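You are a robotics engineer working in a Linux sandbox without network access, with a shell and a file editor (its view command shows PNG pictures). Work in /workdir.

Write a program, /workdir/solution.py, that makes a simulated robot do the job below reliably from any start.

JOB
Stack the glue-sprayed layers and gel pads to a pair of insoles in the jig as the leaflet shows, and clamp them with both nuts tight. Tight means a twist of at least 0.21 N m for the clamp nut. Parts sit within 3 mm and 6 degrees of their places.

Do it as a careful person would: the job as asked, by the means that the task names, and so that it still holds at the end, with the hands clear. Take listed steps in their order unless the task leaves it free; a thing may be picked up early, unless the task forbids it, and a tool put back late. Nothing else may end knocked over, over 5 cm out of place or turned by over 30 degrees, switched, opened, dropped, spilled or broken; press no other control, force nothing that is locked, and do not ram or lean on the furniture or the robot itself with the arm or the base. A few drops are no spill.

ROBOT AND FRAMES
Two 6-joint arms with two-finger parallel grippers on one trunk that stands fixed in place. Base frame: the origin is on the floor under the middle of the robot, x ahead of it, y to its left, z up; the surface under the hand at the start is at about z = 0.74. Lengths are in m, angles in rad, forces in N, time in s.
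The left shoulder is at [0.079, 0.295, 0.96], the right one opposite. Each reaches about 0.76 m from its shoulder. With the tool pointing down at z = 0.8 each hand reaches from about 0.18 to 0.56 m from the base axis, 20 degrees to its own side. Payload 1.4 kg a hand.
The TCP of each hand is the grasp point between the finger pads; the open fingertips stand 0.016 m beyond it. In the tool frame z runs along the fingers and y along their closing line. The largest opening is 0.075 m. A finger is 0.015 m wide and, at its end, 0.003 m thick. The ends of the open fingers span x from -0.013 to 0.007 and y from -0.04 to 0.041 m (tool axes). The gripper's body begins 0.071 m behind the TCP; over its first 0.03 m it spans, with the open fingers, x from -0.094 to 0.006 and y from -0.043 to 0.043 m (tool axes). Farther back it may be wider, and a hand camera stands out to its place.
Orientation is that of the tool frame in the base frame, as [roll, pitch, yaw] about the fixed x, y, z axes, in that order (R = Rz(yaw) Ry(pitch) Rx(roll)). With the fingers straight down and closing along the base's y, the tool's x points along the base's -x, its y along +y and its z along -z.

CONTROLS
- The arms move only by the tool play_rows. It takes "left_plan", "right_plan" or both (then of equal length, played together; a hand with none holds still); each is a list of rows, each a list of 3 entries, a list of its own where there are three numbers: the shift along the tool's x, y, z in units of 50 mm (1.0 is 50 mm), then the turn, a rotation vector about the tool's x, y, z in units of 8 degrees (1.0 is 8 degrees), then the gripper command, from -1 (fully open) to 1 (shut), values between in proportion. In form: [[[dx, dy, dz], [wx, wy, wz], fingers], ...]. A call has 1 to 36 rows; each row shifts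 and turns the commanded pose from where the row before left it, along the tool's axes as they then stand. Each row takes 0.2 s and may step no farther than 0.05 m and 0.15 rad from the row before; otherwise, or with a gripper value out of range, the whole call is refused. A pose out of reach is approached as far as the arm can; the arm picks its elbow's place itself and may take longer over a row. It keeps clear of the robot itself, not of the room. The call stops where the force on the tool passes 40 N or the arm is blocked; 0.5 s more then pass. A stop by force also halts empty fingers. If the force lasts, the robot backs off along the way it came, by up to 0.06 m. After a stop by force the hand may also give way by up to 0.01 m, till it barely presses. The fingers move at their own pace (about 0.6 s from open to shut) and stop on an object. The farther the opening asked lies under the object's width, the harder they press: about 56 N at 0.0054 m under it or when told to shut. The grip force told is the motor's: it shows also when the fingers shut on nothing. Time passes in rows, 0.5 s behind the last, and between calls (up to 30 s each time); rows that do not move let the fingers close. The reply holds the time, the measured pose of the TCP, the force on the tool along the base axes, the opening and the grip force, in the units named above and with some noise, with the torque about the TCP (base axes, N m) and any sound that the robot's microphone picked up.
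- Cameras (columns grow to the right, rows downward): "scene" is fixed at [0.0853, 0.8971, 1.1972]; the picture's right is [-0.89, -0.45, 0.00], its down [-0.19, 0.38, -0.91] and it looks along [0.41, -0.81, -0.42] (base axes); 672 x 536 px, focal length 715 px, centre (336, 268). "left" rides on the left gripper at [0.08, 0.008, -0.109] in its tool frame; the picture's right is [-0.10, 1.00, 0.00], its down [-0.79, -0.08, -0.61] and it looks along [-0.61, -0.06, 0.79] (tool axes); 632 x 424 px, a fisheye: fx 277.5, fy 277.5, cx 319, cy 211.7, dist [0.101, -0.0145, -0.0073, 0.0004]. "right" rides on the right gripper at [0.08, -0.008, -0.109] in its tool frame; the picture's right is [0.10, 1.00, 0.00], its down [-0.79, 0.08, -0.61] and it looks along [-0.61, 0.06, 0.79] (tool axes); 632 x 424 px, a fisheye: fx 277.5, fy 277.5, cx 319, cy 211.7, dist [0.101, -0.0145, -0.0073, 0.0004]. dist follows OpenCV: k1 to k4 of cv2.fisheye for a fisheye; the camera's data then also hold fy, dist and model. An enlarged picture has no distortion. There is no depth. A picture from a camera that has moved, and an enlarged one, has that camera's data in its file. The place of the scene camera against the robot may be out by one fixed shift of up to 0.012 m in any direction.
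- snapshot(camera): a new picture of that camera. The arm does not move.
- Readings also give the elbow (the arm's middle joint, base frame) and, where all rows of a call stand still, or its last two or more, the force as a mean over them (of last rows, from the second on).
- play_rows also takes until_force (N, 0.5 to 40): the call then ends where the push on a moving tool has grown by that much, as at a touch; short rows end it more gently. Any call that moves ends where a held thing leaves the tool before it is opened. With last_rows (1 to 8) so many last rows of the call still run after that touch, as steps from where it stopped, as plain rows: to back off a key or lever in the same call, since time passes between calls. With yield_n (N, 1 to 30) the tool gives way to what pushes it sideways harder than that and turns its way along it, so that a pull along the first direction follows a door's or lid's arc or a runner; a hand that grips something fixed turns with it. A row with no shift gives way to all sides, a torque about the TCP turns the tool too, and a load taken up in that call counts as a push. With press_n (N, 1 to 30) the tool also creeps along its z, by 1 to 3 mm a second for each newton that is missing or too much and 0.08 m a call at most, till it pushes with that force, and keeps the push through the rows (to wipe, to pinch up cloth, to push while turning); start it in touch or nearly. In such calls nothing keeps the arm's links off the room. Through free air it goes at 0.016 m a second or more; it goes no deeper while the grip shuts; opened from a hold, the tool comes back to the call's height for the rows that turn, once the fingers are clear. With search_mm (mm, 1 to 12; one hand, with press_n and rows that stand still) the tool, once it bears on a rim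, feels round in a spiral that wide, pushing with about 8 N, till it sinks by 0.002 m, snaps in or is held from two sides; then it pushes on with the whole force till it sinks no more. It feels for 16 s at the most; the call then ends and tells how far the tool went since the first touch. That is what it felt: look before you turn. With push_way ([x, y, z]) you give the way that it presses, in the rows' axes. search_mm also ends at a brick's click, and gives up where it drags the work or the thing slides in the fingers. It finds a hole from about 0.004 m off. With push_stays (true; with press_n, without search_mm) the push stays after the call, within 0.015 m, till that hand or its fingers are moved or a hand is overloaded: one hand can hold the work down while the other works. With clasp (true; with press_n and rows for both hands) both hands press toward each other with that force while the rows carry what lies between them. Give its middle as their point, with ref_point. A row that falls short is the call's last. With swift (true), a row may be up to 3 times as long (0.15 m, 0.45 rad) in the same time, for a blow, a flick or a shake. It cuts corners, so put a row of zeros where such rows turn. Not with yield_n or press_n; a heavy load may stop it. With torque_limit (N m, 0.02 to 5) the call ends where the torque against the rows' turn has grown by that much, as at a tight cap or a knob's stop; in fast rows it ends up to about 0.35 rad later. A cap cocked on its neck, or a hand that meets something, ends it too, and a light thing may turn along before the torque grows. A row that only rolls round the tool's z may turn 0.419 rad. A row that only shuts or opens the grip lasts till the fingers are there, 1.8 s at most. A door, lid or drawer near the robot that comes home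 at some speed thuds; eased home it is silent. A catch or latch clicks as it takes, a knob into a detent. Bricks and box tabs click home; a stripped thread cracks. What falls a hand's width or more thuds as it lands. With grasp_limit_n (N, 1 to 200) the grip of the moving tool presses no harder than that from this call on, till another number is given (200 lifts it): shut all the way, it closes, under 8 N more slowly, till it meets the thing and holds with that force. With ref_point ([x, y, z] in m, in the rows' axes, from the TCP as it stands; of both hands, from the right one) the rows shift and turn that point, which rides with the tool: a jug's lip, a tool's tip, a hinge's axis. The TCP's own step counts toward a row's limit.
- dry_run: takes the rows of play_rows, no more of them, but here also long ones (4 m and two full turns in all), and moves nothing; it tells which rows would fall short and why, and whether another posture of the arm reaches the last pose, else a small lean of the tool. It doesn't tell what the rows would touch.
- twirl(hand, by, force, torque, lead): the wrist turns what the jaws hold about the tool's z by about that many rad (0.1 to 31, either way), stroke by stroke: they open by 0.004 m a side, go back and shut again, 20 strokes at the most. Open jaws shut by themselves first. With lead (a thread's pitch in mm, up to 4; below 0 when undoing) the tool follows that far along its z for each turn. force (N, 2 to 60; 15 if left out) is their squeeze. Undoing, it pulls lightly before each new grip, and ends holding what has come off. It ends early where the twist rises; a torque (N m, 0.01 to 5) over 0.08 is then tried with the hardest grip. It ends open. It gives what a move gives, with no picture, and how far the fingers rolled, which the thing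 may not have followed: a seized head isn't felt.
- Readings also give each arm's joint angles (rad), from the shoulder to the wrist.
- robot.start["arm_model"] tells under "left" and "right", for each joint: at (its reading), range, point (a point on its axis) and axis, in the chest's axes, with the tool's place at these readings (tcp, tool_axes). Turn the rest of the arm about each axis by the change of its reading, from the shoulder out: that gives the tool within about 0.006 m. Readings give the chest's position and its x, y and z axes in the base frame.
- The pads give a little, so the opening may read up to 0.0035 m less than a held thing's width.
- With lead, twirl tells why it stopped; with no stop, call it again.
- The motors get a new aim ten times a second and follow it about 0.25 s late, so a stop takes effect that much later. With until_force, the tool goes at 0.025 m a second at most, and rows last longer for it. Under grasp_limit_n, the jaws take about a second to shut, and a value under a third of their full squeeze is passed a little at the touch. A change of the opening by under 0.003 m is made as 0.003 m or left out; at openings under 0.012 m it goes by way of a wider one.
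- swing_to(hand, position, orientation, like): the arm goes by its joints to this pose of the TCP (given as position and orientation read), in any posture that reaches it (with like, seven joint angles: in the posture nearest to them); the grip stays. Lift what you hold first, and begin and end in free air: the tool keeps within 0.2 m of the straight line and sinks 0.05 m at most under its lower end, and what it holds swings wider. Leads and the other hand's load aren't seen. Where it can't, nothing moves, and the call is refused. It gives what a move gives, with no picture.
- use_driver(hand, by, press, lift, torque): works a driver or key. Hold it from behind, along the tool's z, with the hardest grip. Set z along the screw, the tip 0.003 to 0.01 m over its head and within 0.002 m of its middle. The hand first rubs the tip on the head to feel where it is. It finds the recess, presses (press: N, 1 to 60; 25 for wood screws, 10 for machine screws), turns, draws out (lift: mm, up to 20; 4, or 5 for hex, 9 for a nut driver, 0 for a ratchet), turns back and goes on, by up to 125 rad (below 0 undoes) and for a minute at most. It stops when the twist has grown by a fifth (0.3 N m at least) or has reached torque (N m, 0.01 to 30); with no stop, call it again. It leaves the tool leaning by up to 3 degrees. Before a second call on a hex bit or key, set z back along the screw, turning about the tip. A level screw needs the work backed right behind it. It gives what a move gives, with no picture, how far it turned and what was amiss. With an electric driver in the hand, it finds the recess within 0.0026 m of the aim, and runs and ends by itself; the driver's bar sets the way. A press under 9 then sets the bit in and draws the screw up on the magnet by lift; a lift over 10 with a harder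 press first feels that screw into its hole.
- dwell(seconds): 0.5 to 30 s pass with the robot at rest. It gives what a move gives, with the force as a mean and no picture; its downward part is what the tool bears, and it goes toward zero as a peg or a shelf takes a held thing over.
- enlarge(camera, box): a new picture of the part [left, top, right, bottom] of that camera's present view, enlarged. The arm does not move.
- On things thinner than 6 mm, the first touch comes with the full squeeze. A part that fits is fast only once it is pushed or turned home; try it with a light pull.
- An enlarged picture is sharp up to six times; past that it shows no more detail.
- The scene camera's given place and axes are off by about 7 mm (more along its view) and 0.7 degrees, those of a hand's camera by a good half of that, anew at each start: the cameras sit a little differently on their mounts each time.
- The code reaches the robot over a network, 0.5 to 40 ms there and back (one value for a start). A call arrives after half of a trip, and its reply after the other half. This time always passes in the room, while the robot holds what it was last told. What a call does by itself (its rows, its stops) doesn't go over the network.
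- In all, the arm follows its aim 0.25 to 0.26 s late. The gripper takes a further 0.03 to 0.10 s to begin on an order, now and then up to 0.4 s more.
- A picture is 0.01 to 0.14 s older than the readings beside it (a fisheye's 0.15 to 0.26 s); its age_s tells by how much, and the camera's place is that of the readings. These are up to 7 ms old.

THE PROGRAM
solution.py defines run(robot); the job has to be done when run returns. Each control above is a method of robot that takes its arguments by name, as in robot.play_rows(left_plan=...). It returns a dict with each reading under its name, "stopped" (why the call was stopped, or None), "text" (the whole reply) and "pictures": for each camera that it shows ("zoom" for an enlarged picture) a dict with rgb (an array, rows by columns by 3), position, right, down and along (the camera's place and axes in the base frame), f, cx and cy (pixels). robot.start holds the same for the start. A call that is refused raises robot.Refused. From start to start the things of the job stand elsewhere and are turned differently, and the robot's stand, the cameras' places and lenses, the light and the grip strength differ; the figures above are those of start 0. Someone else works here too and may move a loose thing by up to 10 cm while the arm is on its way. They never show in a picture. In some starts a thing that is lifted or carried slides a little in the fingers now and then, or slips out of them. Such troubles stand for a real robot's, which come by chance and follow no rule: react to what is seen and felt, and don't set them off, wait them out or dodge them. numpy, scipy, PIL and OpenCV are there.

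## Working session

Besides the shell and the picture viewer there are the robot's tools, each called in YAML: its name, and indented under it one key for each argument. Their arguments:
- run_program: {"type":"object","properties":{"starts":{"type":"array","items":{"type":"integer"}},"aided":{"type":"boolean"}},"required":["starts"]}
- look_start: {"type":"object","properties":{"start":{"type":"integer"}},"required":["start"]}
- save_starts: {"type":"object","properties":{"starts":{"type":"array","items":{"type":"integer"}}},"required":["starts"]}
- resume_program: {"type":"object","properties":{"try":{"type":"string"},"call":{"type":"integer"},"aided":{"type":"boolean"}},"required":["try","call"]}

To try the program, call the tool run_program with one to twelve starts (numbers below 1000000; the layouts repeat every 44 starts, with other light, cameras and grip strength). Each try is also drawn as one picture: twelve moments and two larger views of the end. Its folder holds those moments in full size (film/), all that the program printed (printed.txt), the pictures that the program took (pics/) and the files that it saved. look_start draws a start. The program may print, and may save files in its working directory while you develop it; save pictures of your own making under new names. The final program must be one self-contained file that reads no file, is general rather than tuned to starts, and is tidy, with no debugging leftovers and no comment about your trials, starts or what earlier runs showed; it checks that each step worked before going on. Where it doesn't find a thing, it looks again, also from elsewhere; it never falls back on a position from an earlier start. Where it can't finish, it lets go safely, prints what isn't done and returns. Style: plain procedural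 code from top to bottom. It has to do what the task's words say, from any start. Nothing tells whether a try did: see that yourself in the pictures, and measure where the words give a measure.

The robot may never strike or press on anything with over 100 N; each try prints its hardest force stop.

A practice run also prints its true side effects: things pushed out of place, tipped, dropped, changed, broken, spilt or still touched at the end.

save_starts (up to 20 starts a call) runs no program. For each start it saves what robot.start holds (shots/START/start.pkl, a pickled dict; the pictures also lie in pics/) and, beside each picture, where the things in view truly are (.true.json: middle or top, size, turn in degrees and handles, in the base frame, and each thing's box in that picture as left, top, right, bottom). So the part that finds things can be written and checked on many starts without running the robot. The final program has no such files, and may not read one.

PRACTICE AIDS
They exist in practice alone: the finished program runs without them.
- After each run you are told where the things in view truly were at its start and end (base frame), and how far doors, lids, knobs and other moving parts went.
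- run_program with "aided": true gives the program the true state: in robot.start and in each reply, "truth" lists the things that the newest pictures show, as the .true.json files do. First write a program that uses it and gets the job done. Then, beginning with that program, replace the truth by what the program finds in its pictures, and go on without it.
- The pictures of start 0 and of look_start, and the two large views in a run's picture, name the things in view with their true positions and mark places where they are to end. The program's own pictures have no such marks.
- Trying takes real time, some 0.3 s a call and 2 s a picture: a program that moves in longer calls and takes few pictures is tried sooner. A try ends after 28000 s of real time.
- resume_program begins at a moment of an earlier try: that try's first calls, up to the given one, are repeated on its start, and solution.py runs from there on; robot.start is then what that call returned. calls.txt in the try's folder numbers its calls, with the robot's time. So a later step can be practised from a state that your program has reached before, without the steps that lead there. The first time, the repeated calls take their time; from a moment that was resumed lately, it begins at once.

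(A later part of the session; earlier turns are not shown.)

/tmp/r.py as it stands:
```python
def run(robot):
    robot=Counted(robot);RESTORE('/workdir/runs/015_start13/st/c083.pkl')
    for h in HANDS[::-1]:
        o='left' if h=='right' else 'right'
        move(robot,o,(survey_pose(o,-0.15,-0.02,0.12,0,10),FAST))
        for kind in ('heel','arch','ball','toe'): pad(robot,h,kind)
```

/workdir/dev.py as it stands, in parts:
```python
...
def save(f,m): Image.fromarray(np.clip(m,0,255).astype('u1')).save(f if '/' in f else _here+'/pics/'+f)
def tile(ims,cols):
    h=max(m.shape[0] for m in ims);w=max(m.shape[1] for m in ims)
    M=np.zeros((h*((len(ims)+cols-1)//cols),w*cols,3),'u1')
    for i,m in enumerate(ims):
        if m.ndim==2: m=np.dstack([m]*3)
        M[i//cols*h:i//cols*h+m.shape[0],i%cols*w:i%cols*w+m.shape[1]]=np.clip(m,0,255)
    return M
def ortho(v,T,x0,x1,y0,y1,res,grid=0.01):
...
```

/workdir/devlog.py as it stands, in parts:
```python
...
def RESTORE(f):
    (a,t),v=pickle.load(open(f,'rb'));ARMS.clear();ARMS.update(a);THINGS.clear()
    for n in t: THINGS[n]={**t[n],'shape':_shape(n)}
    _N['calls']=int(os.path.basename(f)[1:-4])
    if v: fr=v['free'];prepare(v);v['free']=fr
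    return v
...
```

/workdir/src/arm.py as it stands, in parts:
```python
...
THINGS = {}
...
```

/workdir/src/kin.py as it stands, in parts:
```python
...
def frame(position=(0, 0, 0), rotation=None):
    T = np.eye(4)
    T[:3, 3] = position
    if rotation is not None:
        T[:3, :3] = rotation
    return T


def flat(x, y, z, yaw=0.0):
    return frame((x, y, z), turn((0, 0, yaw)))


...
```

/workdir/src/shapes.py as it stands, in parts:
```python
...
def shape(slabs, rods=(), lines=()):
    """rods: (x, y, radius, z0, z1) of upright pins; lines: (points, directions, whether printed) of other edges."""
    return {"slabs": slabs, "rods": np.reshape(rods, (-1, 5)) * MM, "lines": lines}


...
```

```bash
cd /workdir && cat src/edges.py src/look.py
```

```text
# ---------------------------------------------------------------- model edges and what hides them

def model_edges(thing, eye):
    """Edge samples of a thing that face the eye, in its own frame.

    Rows hold the point, the edge's direction, the way (m along z) to the twin rim, 1 for a printed line,
    and how blunt the edge is (m).
    """
    eye = apply(inverse(thing["pose"]), eye)
    rows = []

    def add(points, along, blunt, twin=0.0, printed=0.0):
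        rows.append(np.column_stack([points, along, np.tile([twin, printed, blunt], (len(points), 1))]))

    for part in thing["shape"]["slabs"]:
        points, along, (z0, z1) = part["points"], part["along"], part["z"]
        facing = np.cross(eye - points, along)[:, 2] > 0
        for z, other in ((z1, z0), (z0, z1)):
            add(points[facing] + [0, 0, z], along[facing], part["blunt"], other - z)
            if (eye[2] - z) * (z - other) > 0:
                add(points[~facing] + [0, 0, z], along[~facing], part["blunt"])
    for x, y, radius, z0, z1 in thing["shape"]["rods"]:
        across = unit(np.array([y - eye[1], eye[0] - x, 0])) * radius
        axis = np.array([(x, y, z) for z in np.arange(z0 + 2 * MM, z1 - 4 * MM, 3 * MM)])
        add(np.vstack([axis + across, axis - across]), np.tile([0, 0, 1.0], (2 * len(axis), 1)), 0.5 * MM)
    for points, along, printed in thing["shape"]["lines"]:
        add(points, along, 0.1 * MM, printed=printed)
    return np.vstack(rows)


def depth_inside(part, xy):
    """How far (m) points lie within the footprint of a slab."""
    cell = np.round((xy - part["corner"]) * 4 / MM).astype(int)
    rows, columns = part["depth"].shape
    return part["depth"][np.clip(cell[..., 1], 0, rows - 1), np.clip(cell[..., 0], 0, columns - 1)]


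def hidden(points, eye, things):
    """Which points lie behind one of the things, seen from the eye."""
    out = np.zeros(len(points), bool)
    for thing in things:
        back = inverse(thing["pose"])
        p = apply(back, points)
        way = apply(back, eye) - p
        rise = np.where(np.abs(way[:, 2]) < 1e-6, 1e-6, way[:, 2])
        start = 0.7 * MM / np.linalg.norm(way, axis=1)
        for part in thing["shape"]["slabs"]:
            z0, z1 = part["z"]
            for z in np.linspace(z0, z1, 2 + int((z1 - z0) / (4 * MM))):
                t = (z - p[:, 2]) / rise
                k = np.flatnonzero((t > start) & (t < 1) & ~out)
                out[k] = depth_inside(part, p[k, :2] + t[k, None] * way[k, :2]) > 0.6 * MM
        for x, y, radius, z0, z1 in thing["shape"]["rods"]:
            to_rod = [x, y] - p[:, :2]
            t = np.sum(to_rod * way[:, :2], 1) / np.maximum(np.sum(way[:, :2] ** 2, 1), 1e-9)
            t = np.clip(t, 0, np.maximum((z1 - p[:, 2]) / rise, 0))
            near = np.linalg.norm(to_rod - t[:, None] * way[:, :2], axis=1) < radius + 0.7 * MM
            out |= near & (t > 0) & (np.linalg.norm(to_rod, axis=1) > radius + 0.1 * MM)
    return out


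def in_sight(view, points, things):
    free = sample(view["free"], project(view, points)[None])[0] > 250
    free[free] = ~hidden(points[free], view["pose"][:3, 3], things)
    return free


def visible_edges(view, things, names):
    """The edge samples of the named things that the view can show."""
    edges = [model_edges(things[name], view["pose"][:3, 3]) for name in names]
    points = np.vstack([apply(things[name]["pose"], rows[:, :3]) for name, rows in zip(names, edges)])
    seen = np.split(in_sight(view, points, things.values()), np.cumsum([len(rows) for rows in edges])[:-1])
    return {name: rows[keep] for name, rows, keep in zip(names, edges, seen)}


def mask_hand(view, tool, width, margin):
    """Marks the pixels that the fingers and the gripper's body cover, and a margin (px) round them."""
    cover = np.zeros_like(view["free"])
    root = [(9, 27, -61), (9, 24, -72), (0, 10, -120), (0, -40, -120), (5, -40, -66), (-60, 2, -50)]
    corners = np.array(FINGER_FRONT[::-1] + FINGER_END + FINGER_BACK + root) * MM + [0, width / 2, 0]
    outline = np.linspace(corners, np.roll(corners, -1, 0), 6, axis=1).reshape(-1, 3)
    for side in (1, -1):
        pixels = project(view, apply(tool, outline * [1, side, 1]))
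        cv2.fillPoly(cover, [np.round(np.clip(pixels, -5000, 5000)).astype(np.int32)], 1)
    view["free"][cv2.dilate(cover, np.ones((2 * margin + 1,) * 2, np.uint8)) > 0] = 0


# ---------------------------------------------------------------- matching edges

def prepare(view):
    """Adds the smoothed picture, its noise level and the mask of usable pixels."""
    view["smooth"] = cv2.GaussianBlur(view["rgb"].astype(np.float32), (0, 0), 0.8)
    rows, columns = view["rgb"].shape[:2]
    view["free"] = np.zeros((rows, columns), np.uint8)
    view["free"][4:-4, 4:-4] = 255
    if view["dist"] is not None:
        v, u = np.ogrid[:rows, :columns]
        view["free"][np.hypot(u - view["centre"][0], v - view["centre"][1]) > 1.12 * view["f"]] = 0
    slope = np.linalg.norm(view["smooth"][::3, 1::3][:, :columns // 3] - view["smooth"][::3, ::3][:, :columns // 3], axis=2)
    view["noise"] = max(float(np.median(slope)), 0.4)
    return view


def edge_distances(view):
    """For eight edge directions, each pixel's distance to the nearest such edge."""
    if "distances" not in view:
        image = cv2.GaussianBlur(view["smooth"], (0, 0), 0.7)
        gain = 100 / (image.mean(2, keepdims=True) + 40)
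        dx, dy = cv2.Sobel(image, cv2.CV_32F, 1, 0) * gain, cv2.Sobel(image, cv2.CV_32F, 0, 1) * gain
        edge = cv2.Canny(dx.astype(np.int16), dy.astype(np.int16), 12, 26, L2gradient=True) > 0
        edge &= view["free"] > 0
        normal = 0.5 * np.arctan2(2 * (dx * dy).sum(2), (dx * dx - dy * dy).sum(2))
        sector = (normal / np.pi * 8 + 4) % 8
        view["distances"] = np.array([
            cv2.distanceTransform((~(edge & (np.abs((sector - k + 4) % 8 - 4) < 1.0))).astype(np.uint8), cv2.DIST_L2, 3)
            for k in range(8)])
    return view["distances"]


def match_scores(view, points, along, motions, width):
    """How well edge samples (base frame) lie on the picture's edges after each of the rigid motions."""
    T = (inverse(view["pose"]) @ motions).astype(np.float32)
    both = np.vstack([points, points + along * MM]).astype(np.float32)
    here, there = np.split(to_pixels(view, both @ T[:, :3, :3].transpose(0, 2, 1) + T[:, None, :3, 3]), 2, axis=1)
    sector = np.round(np.arctan2(*np.moveaxis(there - here, 2, 0)[::-1]) / np.pi * 8).astype(int) % 8
    rows, columns = view["free"].shape
    u = np.clip(np.round(here[..., 0]), 0, columns - 1).astype(int)
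    v = np.clip(np.round(here[..., 1]), 0, rows - 1).astype(int)
    closeness = 1 / (1 + (edge_distances(view)[sector, v, u] / width) ** 2)
    return np.where(view["free"][v, u] > 0, closeness, 0.3).mean(1)


def motions_about(pivot, steps):
    """Rigid motions from steps (shift and turn in the axes of the pivot frame)."""
    M = np.tile(np.eye(4), (len(steps), 1, 1))
    M[:, :3, :3] = Rotation.from_rotvec(steps[:, 3:]).as_matrix()
    M[:, :3, 3] = steps[:, :3]
    return pivot @ M @ inverse(pivot)


def search(views, things, names, pivot, spread, tries=1200):
    """The common rigid motion of the named things, within the spread, that best fits the views."""
    samples = []
    for view in views:
        edges = visible_edges(view, things, names)
        points = np.vstack([apply(things[name]["pose"], rows[:, :3]) for name, rows in edges.items()])
        along = np.vstack([rows[:, 3:6] @ things[name]["pose"][:3, :3].T for name, rows in edges.items()])
        if len(points) >= 10:
            nearness = 1 / np.linalg.norm(points - view["pose"][:3, 3], axis=1)
            pick = RANDOM.choice(len(points), min(len(points), 260), replace=False, p=nearness / nearness.sum())
            samples.append((view, points[pick], along[pick]))
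    if not samples:
        return np.eye(4), 0.0
    spread = np.asarray(spread, float)
    steps = np.vstack([np.zeros(6), RANDOM.uniform(-1, 1, (tries, 6)) * spread])
    scatter = 1.3 * tries ** (-1 / np.count_nonzero(spread))
    for width, keep in ((8, 40), (6, 25), (4, 15), (3, 8), (2, 5), (1.5, 3), (1.5, 1)):
        motions = motions_about(pivot, steps)
        scores = np.concatenate([
            np.average([match_scores(*s, some, width) for s in samples], 0, [len(s[1]) for s in samples])
            for some in np.array_split(motions, 1 + len(motions) // 250)])
        best = steps[np.argsort(-scores)[:keep]]
        noise = RANDOM.normal(size=(400, 6)) * RANDOM.uniform(0.2, 1, (400, 1))
        steps = np.vstack([best, best[np.arange(400) % keep] + noise * spread * scatter])
        scatter *= 0.65
    return motions_about(pivot, best)[0], float(scores.max())


def find_edges(view, pixels, normals, line_width, reach):
    """Offset (px) along each normal to the likeliest edge or printed line (width > 0), and whether there is one."""
    steps = np.arange(-reach - 5, reach + 5.1, 0.5)
    line = pixels[:, None] + steps[:, None] * normals[:, None]
    sideways = normals[:, None, ::-1] * [1.2, -1.2]
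    profile = sum(sample(view["smooth"], line + k * sideways) for k in (-1, 0, 1)) / 3
    middle = np.arange(8, len(steps) - 8)
    slope = np.linalg.norm(profile[:, middle + 1] - profile[:, middle - 1], axis=2)
    grey, flank = profile.mean(2), np.clip(np.round(1.3 * line_width), 3, 8).astype(int)[:, None]
    trough = np.minimum(*[np.take_along_axis(grey, middle + k * flank, 1) for k in (-1, 1)]) - grey[:, middle]
    strength = np.where(line_width[:, None] > 0, 2 * trough, slope)
    strength = (strength[:, :-2] + 2 * strength[:, 1:-1] + strength[:, 2:]) / 4
    before, here, after = strength[:, :-2], strength[:, 1:-1], strength[:, 2:]
    peak = (here > before) & (here >= after) & (here > 0.8 + 1.5 * view["noise"])
    score = np.where(peak, np.sqrt(np.abs(here)) / (1 + (steps[10:-10] / (0.6 * reach)) ** 2), 0)
    k = np.arange(len(pixels)), score.argmax(1)
    shift = 0.25 * (after[k] - before[k]) / np.maximum(2 * here[k] - before[k] - after[k], 1e-6)
    return steps[10:-10][k[1]] + np.clip(shift, -0.5, 0.5), score[k] > 0


def measure(view, pose, rows, reach):
    """Matches edge samples of a thing at a pose.

    Returns their points, the gradient of the offset by a point's shift, the offsets (NaN: no edge) and their spread.
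    """
    points = apply(pose, rows[:, :3])
    pixels = project(view, points)
    gradient = (project(view, points[:, None] + 1e-5 * np.eye(3)) - pixels[:, None]) / 1e-5
    normals = unit(np.einsum("nk,nkj->nj", rows[:, 3:6] @ pose[:3, :3].T, gradient))[:, ::-1] * [1, -1]
    gradient = np.einsum("nkj,nj->nk", gradient, normals)
    scale = np.linalg.norm(gradient, axis=1)
    line_width = rows[:, 7] * 0.8 * MM * np.linalg.norm(np.cross(gradient, pose[:3, 2]), axis=1)
    offset, found = find_edges(view, pixels, normals, line_width, reach)
    twin = gradient @ pose[:3, 2] * rows[:, 6]
    twin = np.where(np.abs(twin) < 3.5, twin, 0)
    spread = np.sqrt(0.25 + (0.6 * twin) ** 2 + (scale * rows[:, 8]) ** 2)
    return points, gradient, np.where(found, offset - twin / 2, np.nan), spread


# ---------------------------------------------------------------- fitting things to pictures

def lying(shift, turning):
    """The spread of a pose that lies flat."""
    return np.array([shift, shift, 1e-6, 1e-6, 1e-6, turning])


def loose(shift, turning):
    return np.array([shift] * 3 + [turning] * 3)


def fit(views, things, names, free, camera, reaches=(5, 3)):
    """Adjusts the views' common camera and the free things, within their spreads, to the named things' edges.

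    Returns for each thing how many of its edge samples are in sight and the share of them that is matched,
    and the information matrix of the camera's pose.
    """
    spread = np.concatenate([camera, *free.values()])
    total = np.zeros(len(spread))
    held = [name for name in things if things[name]["on"] == views[0].get("hand", "")]
    groups = {name: carried_by(name) for name in free}
    for turn_number, reach in enumerate(reaches):
        if turn_number % 2 == 0:
            edges = [(view, name, rows) for view in views
                     for name, rows in visible_edges(view, things, names).items() if len(rows)]
        if not edges:
            return {name: (0, 0.0) for name in names}, np.zeros((6, 6))
        eye = views[0]["pose"]
        blocks, offsets = [], []
        for view, name, rows in edges:
            points, gradient, offset, noise = measure(view, things[name]["pose"], rows, reach)
            movers = [(-1.0 * (name not in held), eye)] + [(name in groups[n], things[n]["pose"]) for n in free]
            blocks.append(np.hstack([sign * np.hstack([gradient, np.cross(points - T[:3, 3], gradient)])
                                     for sign, T in movers]) / noise[:, None])
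            offsets.append(np.nan_to_num(offset / noise, nan=1e4))
        A, b, step = np.vstack(blocks), np.concatenate(offsets), np.zeros(len(spread))
        for k in range(7):
            weighted = A.T / (1 + ((b - A @ step) / max(1, reach * 0.65 ** k)) ** 2) ** 2
            step = np.linalg.solve(weighted @ A + np.diag(spread ** -2), weighted @ b - total / spread ** 2)
        total += step
        for name, own in zip(free, step[6:].reshape(-1, 6)):
            shift_thing(name, displaced(things[name]["pose"], own) @ inverse(things[name]["pose"]))
        motion = displaced(eye, step[:6]) @ inverse(eye)
        for each in views + [things[name] for name in held]:
            each["pose"] = motion @ each["pose"]
    owner = np.concatenate([[name] * len(rows) for _, name, rows in edges])
    matched = np.abs(b - A @ step) < 1.5
    counts = {name: int(np.sum(owner == name)) for name in names}
    return ({name: (count, matched[owner == name].sum() / max(count, 1)) for name, count in counts.items()},
            (weighted @ A)[:6, :6])


def take_view(robot, hand, at=None, size=160, margin=3, wait=0.6):
    """A picture by the hand's camera, with its true pose as far as known; with at, enlarged round that point."""
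    arm = ARMS[hand]
    time.sleep(wait)
    if at is None:
        view = make_view(robot.snapshot(camera=hand)["pictures"][hand])
    else:
        wide = {**arm["lens"], "pose": tool_pose(hand) @ camera_mount(hand)}
        corner = np.clip(project(wide, at) - size / 2, 0, wide["size"] - size).astype(int)
        view = make_view(robot.enlarge(camera=hand, box=np.r_[corner, corner + size].tolist())["pictures"]["zoom"])
    read, J = forward(hand, arm["joints"])
    note_joints(hand, arm["joints"] + np.linalg.solve(J, difference(view["pose"] @ inverse(arm["mount"]), read)))
    view.update(hand=hand, pose=tool_pose(hand) @ camera_mount(hand))
    prepare(view)
    if margin:
        mask_hand(view, tool_pose(hand), arm["width"], margin if at is None else 2 * margin)
    return view


def trust_view(view):
    """Takes the tool's place, and that of what it holds, from a fitted view."""
    hand = view["hand"]
    tool = view["pose"] @ inverse(camera_mount(hand))
    ARMS[hand]["rest"] = tool @ inverse(modelled_tool(hand, link_angles(hand)))
    if ARMS[hand]["holds"]:
        ARMS[hand]["grip"] = inverse(tool) @ THINGS[ARMS[hand]["holds"]]["pose"]


def learn_arm(view):
    ARMS[view["hand"]]["sightings"].append((link_angles(view["hand"]), view["pose"]))
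    calibrate(view["hand"])


def learn_fingers(robot, hand):
    """Measures how the camera sits on the hand from the outlines of the fingers."""
    arm = ARMS[hand]
    view = take_view(robot, hand, apply(tool_pose(hand), (0, 0, -0.015)), 230, margin=0, wait=0)
    view["pose"] = camera_mount(hand)
    fingers = {"fingers": {"shape": fingers_shape(arm["width"]), "pose": np.eye(4), "on": None}}
    for spread in (12 * MM, 3 * MM):
        view["pose"] = inverse(search([view], fingers, ["fingers"], np.eye(4), loose(spread, 0))[0]) @ view["pose"]
    seen, sureness = fit([view], fingers, ["fingers"], {}, loose(4 * MM, 0.008), (8, 5, 3, 3))
    LOG('fingers', hand, seen, difference(view["pose"], arm["mount"]) * 1000)
    if seen["fingers"][1] < 0.6:
        return False
    sureness = np.linalg.inv(np.linalg.inv(sureness) + np.diag(loose(0.1 * MM, 0.0005) ** 2))
    before, sure_before = arm["fingers"]
    both = sure_before @ before + sureness @ difference(view["pose"], arm["mount"])
    arm["fingers"] = (np.linalg.solve(sure_before + sureness, both), sure_before + sureness)
    calibrate(hand)
    return True
```

```bash
cd /workdir && cat src/survey.py src/find.py src/handle.py
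```

```text
# ---------------------------------------------------------------- the survey

FAST, EASY, SLOW = 0.04, 0.02, 0.008
STEADY = loose(1.0 * MM, 0.003)


def tool_at(position, heading=0.0, tilt=0.0):
    return frame(position, pointing(heading, tilt))


def add_tray(side):
    """Enters a tray with its parts, in the middle of the region where it is sought."""
    sign, tray = SIDE[side], side + " tray"
    THINGS[tray] = {"shape": tray_shape(sign), "pose": flat(0.59, 0.31 * sign, TABLE), "on": None}
    for kind in THICK:
        THINGS[f"{side} {kind}"] = {"shape": part_shape(kind, sign), "on": tray,
                                    "pose": THINGS[tray]["pose"] @ tray_place(kind, sign)}


def find_tray(view, side):
    """Finds a tray in a view whose camera is only roughly known, and levels the camera by it."""
    tray, reported = side + " tray", view["pose"]
    for _ in range(4):
        add_tray(side)
        names, view["pose"] = carried_by(tray), reported
        for spread, tries in (([0.17, 0.15, 0.01, 0.04, 0.04, 0.12], 9000), ([0.02, 0.02, 0.02, 0.07, 0.07, 0.06], 1500)):
            pivot = THINGS[tray]["pose"] @ frame((-0.07, 0, 0))
            shift_thing(tray, search([view], THINGS, names, pivot, spread, tries)[0])
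        found = THINGS[tray]["pose"]
        level = displaced(reported, np.r_[0, 0, 0, np.cross(found[:3, 2], (0, 0, 1))]) @ inverse(reported) @ found
        motion = flat(*level[:2, 3], TABLE, yaw_of(level)) @ inverse(found)
        shift_thing(tray, motion)
        view["pose"] = motion @ view["pose"]
        seen = fit([view], THINGS, names, {}, loose(0.02, 0.1), (8, 5, 3, 3))[0]
        LOG('tray', side, seen)
        if sum(count > 15 and share > 0.75 for count, share in seen.values()) >= 5:
            return True
    return False


def find_jig(view, middle):
    """Finds the jig near the middle, whichever way round it stands."""
    THINGS["jig"] = {"shape": jig_shape(), "on": None}
    best = (0, flat(*middle, TABLE))
    for attempt, quarter in enumerate((0, 2, 1, 3, 0, 2, 1, 3)):
        THINGS["jig"]["pose"] = flat(*middle, TABLE, quarter * np.pi / 2)
        for spread, tries in (([0.06, 0.04, 0, 0, 0, 0.15], 1500), ([0.008, 0.008, 0, 0, 0, 0.04], 300)):
            shift_thing("jig", search([view], THINGS, ["jig"], THINGS["jig"]["pose"], spread, tries)[0])
        count, share = fit([view], THINGS, ["jig"], {"jig": lying(0.01, 0.1)}, STEADY / 100)[0]["jig"]
        LOG('jig', quarter, count, share)
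        if count > 100 and share > best[0]:
            best = (share, THINGS["jig"]["pose"])
        if best[0] > (0.85 if attempt < 3 else 0.75):
            break
    THINGS["jig"]["pose"] = best[1]
    return best[0] > 0.65


def in_reach(hand, pose):
    """The pose, drawn toward the middle of the arm's range as far as is needed to reach it."""
    inward = (ARM_BASE[hand] - pose[:3, 3]) * [1, 1, 0]
    inward = unit(inward) * np.sign(np.linalg.norm(inward) - 0.33)
    for way in np.arange(0, 0.3, 0.01):
        if joints_for(hand, frame(way * inward) @ pose, 0.07) is not None:
            return frame(way * inward) @ pose
    raise Unfinished(f"the {hand} hand can't get near {np.round(pose[:3, 3], 3)}")


def find_camera(view, names, spread):
    """Finds the camera's true pose from things whose places are known."""
    for share in (1, 0.3):
        motion = search([view], THINGS, names, frame(view["pose"][:3, 3]), spread * share, int(2500 * share))[0]
        view["pose"] = inverse(motion) @ view["pose"]
    seen = fit([view], THINGS, names, {}, spread, (8, 5, 3, 3))[0]
    counts, shares = np.transpose(list(seen.values()))
    LOG('camera', view["hand"], counts.sum(), counts @ shares / max(counts.sum(), 1), difference(view["pose"], tool_pose(view["hand"]) @ camera_mount(view["hand"])) * 1000)
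    return counts.sum() > 200 and counts @ shares > 0.6 * counts.sum()


def survey_pose(hand, x, y, z, heading, tilt):
    place = apply(THINGS[hand + " tray"]["pose"], (x, y * SIDE[hand], z))
    return in_reach(hand, tool_at(place, heading * SIDE[hand] * DEG, tilt * DEG))


def survey(robot):
    """Finds the trays and the jig, and calibrates both arms and their cameras against them."""
    for hand in HANDS:
        ARMS[hand] = new_arm(robot.start, hand)
    for hand in HANDS:
        for x, y in ((0.43, 0.29), (0.47, 0.2), (0.4, 0.38)):
            swing(robot, hand, solve_arm(hand, tool_at((x, y * SIDE[hand], 0.95), 0, 18 * DEG)))
            view = take_view(robot, hand, margin=14)
            if find_tray(view, hand):
                break
        else:
            raise Unfinished(f"the {hand} tray isn't found")
        learn_arm(view)
    move_hands(robot, {hand: [(survey_pose(hand, -0.11, -0.16, 0.15, -30, 20), FAST)] for hand in HANDS})
    jig = None
    for hand in HANDS:
        learn_fingers(robot, hand)
        view, tray = take_view(robot, hand, wait=0), hand + " tray"
        find_camera(view, carried_by(tray), loose(0.012, 0.04))
        if not find_jig(view, THINGS[tray]["pose"][:2, 3] - (0.026, 0.311 * SIDE[hand])):
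            raise Unfinished("the jig isn't found")
        if jig is not None:
            motion = jig @ inverse(THINGS["jig"]["pose"])
            shift_thing(tray, motion)
            shift_thing("jig", motion)
            view["pose"] = motion @ view["pose"]
            ARMS[hand]["sightings"] = [(angles, motion @ pose) for angles, pose in ARMS[hand]["sightings"]]
        jig = THINGS["jig"]["pose"]
        learn_arm(view)
        SHOW(view)
    for number, place in enumerate([(-0.06, -0.13, 0.11, -10, 30), (-0.08, 0.06, 0.13, -75, 10),
                                    (-0.1, -0.02, 0.13, 60, 0), (-0.18, -0.14, 0.14, 0, -5)]):
        for hand in HANDS:
            ARMS[hand]["opening"] = 0.035
        move_hands(robot, {hand: [(survey_pose(hand, *place), FAST)] for hand in HANDS})
        time.sleep(0.6)
        for hand in HANDS:
            if number == 0:
                learn_fingers(robot, hand)
            view = take_view(robot, hand, wait=0)
            if find_camera(view, carried_by(hand + " tray") + ["jig"], loose(0.01, 0.03)):
                learn_arm(view)
            SHOW(view)
    LOG('errors', {hand: ARMS[hand]["errors"] * 1000 for hand in HANDS})


def look(robot, hand, free=None, at=None, size=160, camera=STEADY, wait=0.6):
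    """Takes a picture and fits the camera, and the free things within their spreads, to it."""
    view = take_view(robot, hand, at, size, wait=wait)
    near = [name for name in THINGS if np.linalg.norm((THINGS[name]["pose"] - tool_pose(hand))[:2, 3]) < 0.24]
    free = {**({"jig": lying(0.5 * MM, 0.003)} if "jig" in near else {}), **(free or {})}
    names = list(dict.fromkeys(near + list(free)))
    before = tool_pose(hand)
    view["seen"] = fit([view], THINGS, names, free, camera, (7, 4, 3) if at is None else (16, 9, 5, 3))[0]
    trust_view(view)
    LOG('look', hand, difference(tool_pose(hand), before) * 1000, view["seen"])
    SHOW(view)
    return view


# ---------------------------------------------------------------- finding loose things

# What sets each kind off from its surroundings: weights of the logarithms of red, green and blue.
TINT = {"board": (1.2, -1, 0), "foam": (-0.6, 1, 0), "cover": (-1, -0.3, 0.9), "block": (1, 0, -0.7),
        "heel": (-1, 0, 1), "arch": (1, -1.4, 0.4), "ball": (1, 0, -1), "toe": (-0.7, 1, -0.3),
        "bar": (1, -1.6, 0.6), "nut": (-0.6, 1.6, -1)}
CELL = 2 * MM


def kind_of(name):
    return name.split()[-1]


def colour_seeds(view, name, middle, half, count):
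    """Flat poses within half (m, along x and y) of the middle where the view shows the thing's colour and outline."""
    outline = THINGS[name]["shape"]["slabs"][0]
    border = int(np.linalg.norm(outline["points"], axis=1).max() / CELL) + 6
    nx, ny = (np.array(half) / CELL).astype(int) + border
    grid = np.dstack([*np.mgrid[-nx:nx + 1, -ny:ny + 1] * CELL + np.reshape(middle[:2], (2, 1, 1)),
                      np.full((2 * nx + 1, 2 * ny + 1), TABLE + 0.016)])
    pixels = project(view, grid)
    usable = sample(view["free"], pixels) > 250
    if not usable.any():
        return []
    tint = np.log(sample(view["smooth"], pixels) + 12) @ np.float32(TINT[kind_of(name)])
    tint[~usable] = np.median(tint[usable])
    patch = np.dstack(np.mgrid[-border:border + 1, -border:border + 1]) * CELL
    yaws, scores = np.arange(0, 2 * np.pi, 4 / border), []
    for yaw in yaws:
        inside = (depth_inside(outline, patch @ turn((0, 0, yaw))[:2, :2]) > 0).astype(np.float32)
        ring = cv2.dilate(inside, np.ones((9, 9))) - cv2.dilate(inside, np.ones((3, 3)))
        scores.append(cv2.filter2D(tint, -1, inside / inside.sum() - ring / ring.sum())[border:-border, border:-border])
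    best, seeds = np.max(scores, 0), []
    for _ in range(count):
        i, j = np.unravel_index(best.argmax(), best.shape)
        yaw = yaws[np.argmax([score[i, j] for score in scores])]
        seeds.append((float(best[i, j]), flat(*grid[i + border, j + border] - [0, 0, outline["z"][1]], yaw)))
        cv2.circle(best, (int(j), int(i)), 12, -1, -1)
    return seeds


def best_match(views, name, guesses, spread, tries):
    """Sets the thing to the pose, near one of the guesses, that fits the views best; returns how well it fits."""
    thing, results = THINGS[name], []
    middle = frame((0, 0, thing["shape"]["slabs"][0]["z"][1] * 0.7))
    others = {other: THINGS[other] for other in THINGS if kind_of(other) == "nut" or other == name}
    for share, keep in ((1, 4), (0.4, 2), (0.15, 1)):
        results = []
        for thing["pose"] in guesses:
            motion, score = search(views, others, [name], thing["pose"] @ middle, np.multiply(spread, share), tries)
            results.append((score, motion @ thing["pose"]))
        results.sort(key=lambda result: -result[0])
        guesses = [pose for _, pose in results[:keep]]
    thing["pose"] = guesses[0]
    return results[0][0]


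def nut_guesses(middle):
    """A nut with the middle of its head at that place, upright or tipped to any side."""
    turns = [(0, 0), (0, 180)] + [(way, tip) for tip in (45, 90, 130) for way in range(0, 360, 45)]
    return [frame(middle, turn((0, 0, way * DEG)) @ turn((0, tip * DEG, 0))) @ frame((0, 0, -HEAD_MIDDLE))
            for way, tip in turns]


# ---------------------------------------------------------------- picking and placing

TIP_HALF = 5.5 * MM
LEVEL = {"board": 14, "foam": 17, "heel": 17, "arch": 17, "ball": 17, "toe": 17, "cover": 22, "block": 25}
WAIST = (-37, -4, 10 * DEG)


def tips_at(place, tilt):
    """The tool pose with the fingertips' middle over the place, their lowest corner level with it."""
    lean = frame((0, 0, TIP_HALF * abs(np.sin(tilt))), pointing(0, tilt))
    return place @ lean @ frame(-TIP)


def seat(kind, side):
    x, y = np.add(NEST, CUT_OUTS.get(kind, (0, 0)))
    return THINGS["jig"]["pose"] @ flat(x * MM, y * SIDE[side] * MM, LEVEL[kind] * MM)


def least_tilt(hand, places):
    for tilt in np.arange(0, 50, 2) * DEG:
        if all(joints_for(hand, raised(tips_at(p, tilt), dz), 0.07) is not None for p in places for dz in (0, 0.07)):
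            return tilt
    return None


def hold(hand, name):
    ARMS[hand].update(holds=name, grip=inverse(tool_pose(hand)) @ THINGS[name]["pose"])
    THINGS[name]["on"] = hand


def let_go(robot, hand, support, opening):
    THINGS[ARMS[hand]["holds"]]["on"] = support
    ARMS[hand]["holds"] = None
    set_fingers(robot, hand, opening)


def pitched(pose, x, angle):
    """The pose with its far end raised by turning it about its own point x."""
    return pose @ frame((x, 0, 0), turn((0, -angle, 0))) @ frame((-x, 0, 0))


def aloft(hand, pose):
    """The pose, raised to the height at which the hand and its load clear all on the table."""
    return in_reach(hand, raised(pose, max(0, TABLE + 0.084 - apply(pose, TIP)[2])))


def travel(robot, hand, goal):
    """Goes up, across and down to the goal."""
    if ARMS[hand]["adrift"]:
        move(robot, hand, (aloft(hand, tool_pose(hand)), EASY))
        swing(robot, hand, link_angles(hand) + DROOP)
    move(robot, hand, (aloft(hand, tool_pose(hand)), EASY), (aloft(hand, goal), FAST), (goal, EASY))


def miss(hand, goal):
    """How far (mm) the fingertips are from their goal: ahead, along the closing line and upward."""
    heading = np.arctan2(-goal[0, 1], goal[1, 1])
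    return (apply(tool_pose(hand), TIP) - apply(goal, TIP)) @ turn((0, 0, heading)) / MM


def settle(robot, hand, goal, tolerance):
    """Nudges the fingertips until they are within the tolerance (mm) of the goal."""
    for k in range(7):
        if np.all(np.abs(miss(hand, goal)) < np.multiply(tolerance, 1 + 0.1 * k)):
            LOG('settled', k, miss(hand, goal))
            return True
        nudge(robot, hand, goal)
    LOG('unsettled', miss(hand, goal))
    return False
```

```bash
cd /workdir && cat exp/t2.py exp/n1.py exp/r.py dev.py; ls runs; ls shots/15 shots/15/pics
```

```text
def off(A,B): return difference(A,B)*1000
def rel(A,B): return difference(inverse(B)@A,np.eye(4))*1000
def near(robot,h,goal,weights,tag):
    for k in range(6):
        e=rel(tool_pose(h)@frame(TIP),goal@frame(TIP));LOG(tag,k,e)
        if np.abs(np.atleast_2d(weights)@e).max()<1: break
        if k<5: nudge(robot,h,goal)
def layer(robot,h,kind):
    s=SIDE[h]
    n=h+' '+kind;g=flat(WAIST[0]*MM,WAIST[1]*MM*s,(THICK[kind]-min(THICK[kind]+1.5,10))*MM,WAIST[2]*s)
    tilt=least_tilt(h,[THINGS[n]['pose']@g,seat(kind,h)@frame((0.008,0,0))@g]);LOG(n,'tilt',tilt/DEG)
    G=lambda:tips_at(THINGS[n]['pose']@g,tilt)
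    ARMS[h]['opening']=0.060
    move(robot,h,(raised(G(),0.07),FAST),(raised(G(),0.014),EASY));look(robot,h,{n:lying(.002,.02)},wait=0.3)
    move(robot,h,(G(),SLOW));near(robot,h,G(),np.diag([1/4,1/2.5,1/1.5,0,0,0]),'at grip')
    r=set_fingers(robot,h,0,grasp_limit_n=10);LOG('grip',r[h+'_gripper_width']*1000,r[h+'_grip_force'])
    hold(h,n);g0=ARMS[h]['grip']
    S=lambda dx,z,a:pitched(seat(kind,h)@frame((dx*MM,0,(z-LEVEL[kind])*MM)),-0.09,a*DEG)@inverse(ARMS[h]['grip'])
    move(robot,h,(raised(G(),0.065),EASY),(S(3,80,4),FAST),(S(3,41,4),EASY))
    for attempt in range(4):
        look(robot,h,{n:loose(.002,.03)},wait=0.3);LOG('in hand',off(ARMS[h]['grip'],g0),ARMS[h]['width']*1000)
        for k in range(4):
            e=rel(THINGS[n]['pose'],seat(kind,h));lat=e[1]+e[5]*np.array([-.09,.04]);LOG('hover',k,e,lat)
            if np.abs(lat/[1.5,0.7]).max()<1 or k==3: break
            nudge(robot,h,S(3,39,4))
        end=S(0,LEVEL[kind]+2.5,0)
        move(robot,h,(S(3,30.5,4),SLOW),(S(-3,30.5,4),0.004),(end,0.004))
        look(robot,h,{n:loose(.001,.03)},wait=0.3);toe=apply(inverse(THINGS['jig']['pose'])@THINGS[n]['pose'],[(.09,0,0),(-.09,0,0)])[:,2]*1000
        LOG('DOWN',n,attempt,'miss',off(tool_pose(h),end),'seat',rel(THINGS[n]['pose'],seat(kind,h)),'toe',toe)
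        if toe.max()<31: break
        move(robot,h,(S(3,41,4),SLOW))
    let_go(robot,h,'jig',0.056);T=THINGS[n]['pose'];THINGS[n]['pose']=flat(*T[:2,3],seat(kind,h)[2,3],yaw_of(T))
    move(robot,h,(raised(tool_pose(h),0.065),EASY));v=look(robot,h,{n:lying(.002,.02)},wait=0.3);LOG('PLACED',n,rel(THINGS[n]['pose'],seat(kind,h)),v['seen'][n])
    CHECK(n)
def pad(robot,h,kind,depth=3.0,A=17):
    s=SIDE[h];n=h+' '+kind;g=flat(0.0025,0,(5-depth)*MM);f=h+' foam'
    hole=lambda:THINGS[f]['pose']@flat(CUT_OUTS[kind][0]*MM,CUT_OUTS[kind][1]*MM*s,0)
    tilt=least_tilt(h,[THINGS[n]['pose']@g,pitched(hole(),0,A*DEG)@frame((0.008,0,0))@g]);LOG(n,'tilt',tilt/DEG)
    G=lambda:tips_at(THINGS[n]['pose']@g,tilt)
    ARMS[h]['opening']=(PAD_SIZE[kind][1]+12)*MM
    Z=lambda sp:look(robot,h,{n:sp,**({f:lying(.001,.01)} if np.linalg.norm((tool_pose(h)-hole())[:3,3])<0.1 else {})},at=THINGS[n]['pose'][:3,3],size=220,wait=0.3)
    move(robot,h,(raised(G(),0.07),FAST),(raised(G(),0.012),EASY));look(robot,h,{n:lying(.002,.02 if kind=='arch' else 1e-6)},wait=0.3)
    move(robot,h,(G(),SLOW));near(robot,h,G(),np.diag([1/1.5,1/1.5,1/0.7,0,0,0]),'at grip')
    r=set_fingers(robot,h,0,grasp_limit_n=15,rows=2);LOG('grip',r[h+'_gripper_width']*1000,r[h+'_grip_force'])
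    hold(h,n);g0=ARMS[h]['grip'];g0[1,3]=0
    S=lambda dx,z,a:pitched(hole()@frame((dx*MM,0,z*MM)),0,a*DEG)@inverse(ARMS[h]['grip'])
    up=PAD_SIZE[kind][0]/2*np.sin(A*DEG)+5
    move(robot,h,(raised(G(),0.065),EASY),(S(3,64,A),FAST),(S(2.5,up+5,A),EASY))
    Z(np.array([.001,.0005,.0005,.03,.05,.02]));LOG('in hand',off(ARMS[h]['grip'],g0),ARMS[h]['width']*1000)
    near(robot,h,S(2.5,up+1.5,A),np.diag([1/1.2,1/.7,1/2,0,0,0]),'hover')
    for w,rows in (((2.5,up-4,A),1),((-4,up-3.5,A),1)):
        T=S(*w);nudge(robot,h,T,rows);LOG('read miss',off(tool_pose(h),T)[:3])
    Z(np.array([.0005,.0005,.0005,.03,.08,.02]));LOG('hole',rel(THINGS[n]['pose'],hole()),'up',up)
    let_go(robot,h,f,(PAD_SIZE[kind][1]+7)*MM);THINGS[n]['pose']=hole()
    move(robot,h,(raised(tool_pose(h),0.02),EASY));v=Z(lying(.0003,.01));LOG('PLACED',n,rel(THINGS[n]['pose'],hole()),v['seen'][n],'foam',rel(THINGS[f]['pose'],seat('foam',h)),v['seen'][f])
    move(robot,h,(in_reach(h,raised(tool_pose(h),0.04)),FAST))
    CHECK(n)
def off(A,B): return difference(A,B)*1000
def rel(A,B): return difference(inverse(B)@A,np.eye(4))*1000
def find_nut(robot,h):
    n=h+' nut';ARMS[h]['opening']=0.06
    move(robot,h,(survey_pose(h,-0.2,-0.08,0.12,-20,0),FAST))
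    v=look(robot,h,camera=loose(.002,.008))
    THINGS[n]={'shape':nut_shape(),'on':None}
    sd=colour_seeds(v,n,THINGS['jig']['pose'][:2,3]+[-0.2,0.15*SIDE[h]],(0.07,0.17),2);t=THINGS.pop(n)
    p=sd[0][1][:3,3]+[0,0,.015];vs=[]
    for a in (-35,35):
        move(robot,h,(in_reach(h,tool_at(p+[0,0,0.075],(a-15*SIDE[h])*DEG,0)),FAST))
        look(robot,h,camera=loose(.002,.008),wait=0.4);vs.append(take_view(robot,h,p,110,wait=0))
    THINGS[n]=t
    sc=best_match(vs,n,nut_guesses(p),[.007,.007,.007,.4,.4,.27],600)
    seen=fit(vs,THINGS,[n],{n:loose(.002,.1)},STEADY/100,(8,5,3,3))[0][n];LOG('nut',sc,seen,t['pose'][:3,3]*1000,t['pose'][:3,2])
def stud(h): return THINGS['jig']['pose']@frame((0,STUD_Y*MM*SIDE[h],STUD_TOP*MM))
def radial(h,T): return np.arctan2(*(T[:3,3]-ARM_BASE[h])[1::-1])
def nutlog(tag,h):
    T=inverse(stud(h))@THINGS[h+' nut']['pose'];LOG(tag,T[:3,3]*1000,T[:2,2]/DEG,'yaw',yaw_of(T)/DEG,'lag',(ARMS[h]['command']-ARMS[h]['joints'])*1000)
def pick_nut(robot,h):
    n=h+' nut';T=THINGS[n]['pose'];a=radial(h,T);a+=wrap(12*(yaw_of(T)-a))/12
    THINGS[n]['pose']=flat(*T[:3,3],a);G=lambda:tips_at(THINGS[n]['pose']@frame((0,0,6.5*MM)),12*DEG)
    ARMS[h]['opening']=0.042
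    travel(robot,h,raised(G(),0.02));look(robot,h,{n:lying(.002,.05)},wait=0.3)
    move(robot,h,(G(),SLOW));settle(robot,h,G(),(1,1.5,1))
    r=set_fingers(robot,h,0,grasp_limit_n=25,rows=2);LOG('grip',r[h+'_gripper_width']*1000,r[h+'_grip_force'])
    hold(h,n);ARMS[h]['grip'][1,3]=0
def over_stud(robot,h):
    n=h+' nut';g0=ARMS[h]['grip'].copy()
    S=lambda z:flat(*stud(h)[:3,3]+[0,0,z*MM],radial(h,stud(h))+30*DEG)@inverse(ARMS[h]['grip'])
    travel(robot,h,S(14));look(robot,h,{n:loose(.001,.02)},wait=0.4);nutlog('wide',h)
    look(robot,h,{n:loose(.001,.02)},at=stud(h)[:3,3]+[0,0,.012],size=150,wait=0,camera=STEADY/2);nutlog('zoom',h);LOG('in hand',off(ARMS[h]['grip'],g0))
    move(robot,h,(S(3),SLOW));settle(robot,h,S(2.5),(.6,.6,1.5));CHECK('over')
    for z in (-1,-4,-7):
        nudge(robot,h,S(z));nutlog('down %d'%z,h)
    look(robot,h,{n:loose(.001,.02)},at=stud(h)[:3,3],size=150,wait=0.3,camera=STEADY/2);nutlog('zoom',h);CHECK('on')
def stroke(robot,h,angle,dz,step=0.14,**opt):
    T=tool_pose(h);c=frame(stud(h)[:3,3]);k=int(abs(angle)/step)+1
    path=[link_angles(h)]+[reached_by(h,c@flat(0,0,dz*s,angle*s)@inverse(c)@T) for s in np.arange(1,k+1)/k]
    return play(robot,{h:lead(h,path)},**opt)
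def arc(robot,h,a0,a1,z,step=0.14,**opt):
    k=int(abs(a1-a0)/step)+1;c=stud(h)[:3,3]
    path=[link_angles(h)]+[reached_by(h,tips_at(flat(c[0],c[1],z,a),12*DEG)) for a in np.linspace(a0,a1,k+1)[1:]]
    return play(robot,{h:lead(h,path)},**opt)
def run(robot):
    robot=Counted(robot);RESTORE('/workdir/runs/021_start15/st/c041.pkl')
    h='right';n='right nut';a=ARMS[h]
    S=lambda z,a=0:flat(*stud(h)[:3,3]+[0,0,z*MM],radial(h,stud(h))+(30+a)*DEG)@inverse(ARMS[h]['grip'])
    def probe(r,tag):
        rs=[r]+[robot.dwell(seconds=0.5) for k in range(2)]
        p=robot.snapshot(camera=h);cam=make_view(p['pictures'][h])['pose']@inverse(a['mount'])
        for r in rs:
            read=frame(r[h+"_position"],Rotation.from_euler("xyz",r[h+"_orientation"]).as_matrix())
            LOG(tag,'raw',off(read,cam),'mixed',off(forward(h,read_joints(r,h))[0],cam))
        LOG([k for k in p if k!='pictures'][:4])
    probe(move(robot,h,(S(10),SLOW)),'up')
    probe(nudge(robot,h,S(6)),'nudge down')
    probe(nudge(robot,h,frame((.003,0,0))@S(1)),'nudge down')
    probe(nudge(robot,h,frame((.003,0,0))@S(-4)),'press')
    probe(move(robot,h,(S(20),SLOW),(frame((-.15,-.1,0))@S(20),FAST)),'near')
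import json,pickle,glob,sys,os,time
from PIL import Image
_here=os.path.dirname(os.path.abspath(__file__))
for _f in open(_here+'/src/order.txt').read().split():
    exec(compile(open(f'{_here}/src/{_f}.py').read(),f'{_here}/src/{_f}.py','exec'))
exec(open(_here+'/devlog.py').read())
np.set_printoptions(precision=3,suppress=True,linewidth=170)
def loadpic(f):
    d=json.load(open(f.replace('.png','.json')));d['rgb']=np.array(Image.open(f).convert('RGB'));return d
def loadview(f): return make_view(loadpic(f))
def save(f,m): Image.fromarray(np.clip(m,0,255).astype('u1')).save(f if '/' in f else _here+'/pics/'+f)
def tile(ims,cols):
    h=max(m.shape[0] for m in ims);w=max(m.shape[1] for m in ims)
    M=np.zeros((h*((len(ims)+cols-1)//cols),w*cols,3),'u1')
    for i,m in enumerate(ims):
        if m.ndim==2: m=np.dstack([m]*3)
        M[i//cols*h:i//cols*h+m.shape[0],i%cols*w:i%cols*w+m.shape[1]]=np.clip(m,0,255)
    return M
def ortho(v,T,x0,x1,y0,y1,res,grid=0.01):
    X,Y=np.meshgrid(np.arange(x0,x1,res),np.arange(y1,y0,-res))
    m=np.clip(sample(v['rgb'],project(v,apply(T,np.stack([X,Y,X*0],-1))))*1.3,0,255).astype('u1')
    if grid:
        for x in np.arange(np.ceil(x0/grid),x1/grid):
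            for y in np.arange(np.ceil(y0/grid),y1/grid):
                cv2.circle(m,(int(round((x*grid-x0)/res)),int(round((y1-y*grid)/res))),1 if (x%5 or y%5) else 2,(0,255,255) if (x%5 or y%5) else (255,0,0),-1)
    return m
002_start1
003_start0
005_start3
006_start4
007_start10
007_start4
008_start4
009_start13
009_start15
009_start4
010_start1
010_start13
010_start17
010_start4
011_start13
011_start15
012_start13
013_start13
014_start13
015_start13
015_start15
016_start15
017_start15
018_start15
019_start13
020_start0
020_start10
020_start17
020_start21
020_start22
020_start26
020_start28
020_start3
021_start15
022_start15
023_start15
024_start15
025_start15
026_start15
027_start15
028_start15
029_start15
030_start15
shots/15:
pics
start.pkl

shots/15/pics:
000_left.json
000_left.png
000_left.true.json
000_right.json
000_right.png
000_right.true.json
000_scene.json
000_scene.png
000_scene.true.json
```

View /workdir/start0/pics/000_scene.png

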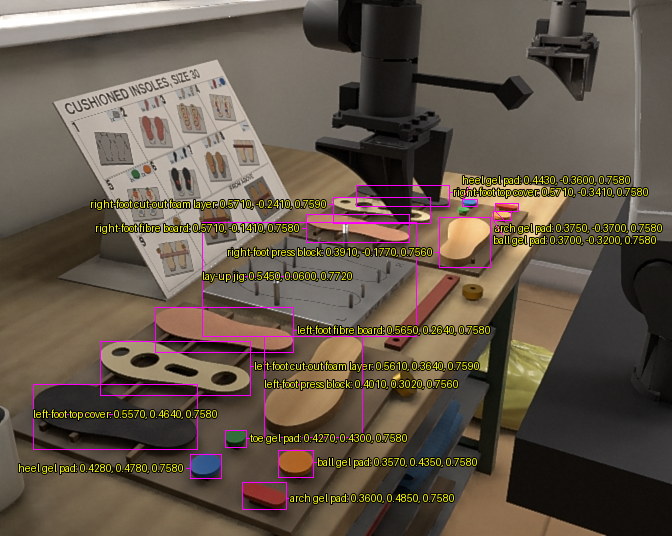

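```bash
cd /workdir && export OMP_NUM_THREADS=1 OPENBLAS_NUM_THREADS=1; ls runs/020_start0 runs/020_start0/st runs/020_start0/pics; cat runs/020_start0/calls.txt | cut -c1-150 | head -50; ls exp/; ls pics | head -50
```

```text
runs/020_start0:
calls.txt
film
film.png
log.txt
pics
printed.txt
solution.py
st

runs/020_start0/pics:
000_left.json
000_left.png
000_right.json
000_right.png
000_scene.json
000_scene.png
002_left.json
002_left.png
004_right.json
004_right.png
007_zoom.json
007_zoom.png
008_left.json
008_left.png
009_zoom.json
009_zoom.png
010_right.json
010_right.png
013_zoom.json
013_zoom.png
014_left.json
014_left.png
015_zoom.json
015_zoom.png
016_right.json
016_right.png
019_left.json
019_left.png
020_right.json
020_right.png
023_left.json
023_left.png
024_right.json
024_right.png
027_left.json
027_left.png
028_right.json
028_right.png
030_left.json
030_left.png
033_left.json
033_left.png
034_zoom.json
034_zoom.png
037_left.json
037_left.png
038_zoom.json
038_zoom.png
040_right.json
040_right.png
043_right.json
043_right.png
044_zoom.json
044_zoom.png
046_right.json
046_right.png
048_zoom.json
048_zoom.png

runs/020_start0/st:
c023.pkl
c040.pkl
v007.pkl
v009.pkl
v012.pkl
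v014.pkl
v016.pkl
v017.pkl
v019.pkl
v020.pkl
v022.pkl
v023.pkl
v025.pkl
v027.pkl
v028.pkl
v030.pkl
v031.pkl
v033.pkl
v035.pkl
v036.pkl
v038.pkl
v039.pkl
1 0.9 s swing_to
2 1.6 s snapshot
3 3.8 s swing_to
4 4.4 s snapshot
5 9.0 s play_rows
6 9.0 s enlarge
7 9.3 s snapshot
8 10.3 s enlarge
9 10.7 s snapshot
10 14.7 s play_rows
11 15.3 s enlarge
12 15.7 s snapshot
13 16.5 s enlarge
14 16.8 s snapshot
15 21.7 s play_rows
16 22.3 s snapshot
17 23.1 s snapshot
18 30.0 s play_rows
19 30.6 s snapshot
20 31.5 s snapshot
21 36.2 s play_rows
22 36.8 s snapshot
23 37.5 s snapshot
24 41.1 s play_rows
25 41.7 s snapshot
26 44.8 s play_rows
27 45.2 s snapshot
28 45.3 s enlarge
29 49.5 s play_rows
30 49.9 s snapshot
31 49.9 s enlarge
32 52.7 s play_rows
33 53.3 s snapshot
34 56.8 s play_rows
35 57.2 s snapshot
36 57.3 s enlarge
37 61.5 s play_rows
38 61.9 s snapshot
39 62.0 s enlarge
40 65.5 s play_rows
n1.py
r.py
t2.py
a.png
b.png
c.png
m_left.png
m_right.png
m_scene.png
```

```bash
cd /workdir && export OMP_NUM_THREADS=1 OPENBLAS_NUM_THREADS=1; cat > /tmp/m.py <<'E'
from dev import *
ims=[]
for s in (0,3,10,17,21,22,26,28):
    for k in (25,33):
        v=RESTORE(f'runs/020_start{s}/st/v{k:03d}.pkl')
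        J=THINGS['jig']['pose']
        m=ortho(v,frame((0,0,0.008))@flat(*J[:3,3]),-0.30,-0.08,-0.34,0.34,0.0009,0)
        cv2.putText(m,f'{s}',(5,20),0,0.7,(255,255,0),2)
        ims.append(m)
    h=ims[-1].shape[0]//2
    b=ims.pop();ims[-1][h:]=b[h:]
save('a.png',tile(ims,8))
E
PYTHONPATH=. python /tmp/m.py
```

```text
Traceback (most recent call last):
  File "/tmp/m.py", line 1, in <module>
    from dev import *
  File "/workdir/dev.py", line 5, in <module>
    exec(compile(open(f'{_here}/src/{_f}.py').read(),f'{_here}/src/{_f}.py','exec'))
    ~~~~^^^^^^^^^^^^^^^^^^^^^^^^^^^^^^^^^^^^^^^^^^^^^^^^^^^^^^^^^^^^^^^^^^^^^^^^^^^^
  File "/workdir/src/kin.py", line 3, in <module>
    import cv2
ModuleNotFoundError: No module named 'cv2'
```

View /workdir/pics/a.png

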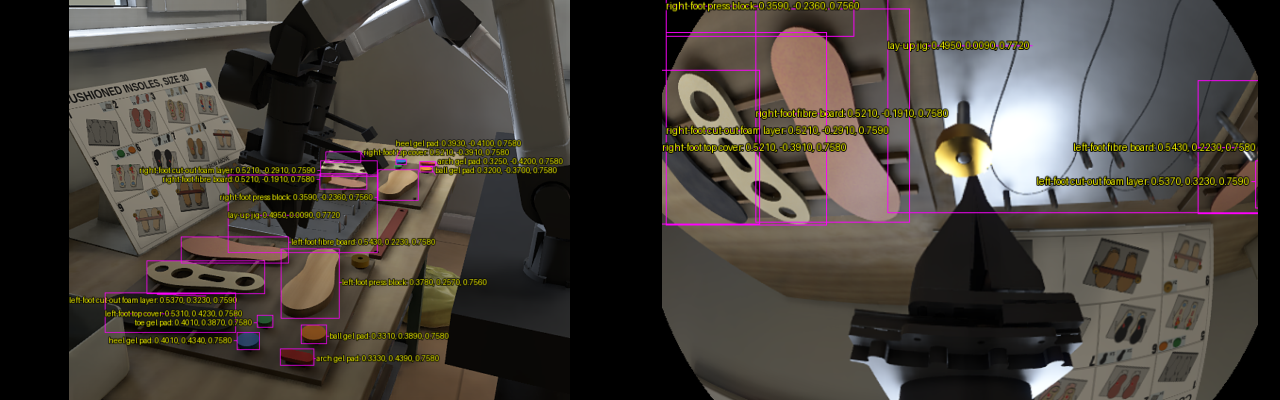

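```bash
cd /workdir && export OMP_NUM_THREADS=1 OPENBLAS_NUM_THREADS=1; cat > py.sh <<'E'
#!/bin/bash
cd /workdir; export OMP_NUM_THREADS=1 OPENBLAS_NUM_THREADS=1; PYTHONPATH=/workdir:$PYTHONPATH python "$@"
E
chmod +x py.sh; ./py.sh /tmp/m.py
```

```text
(no output)
```

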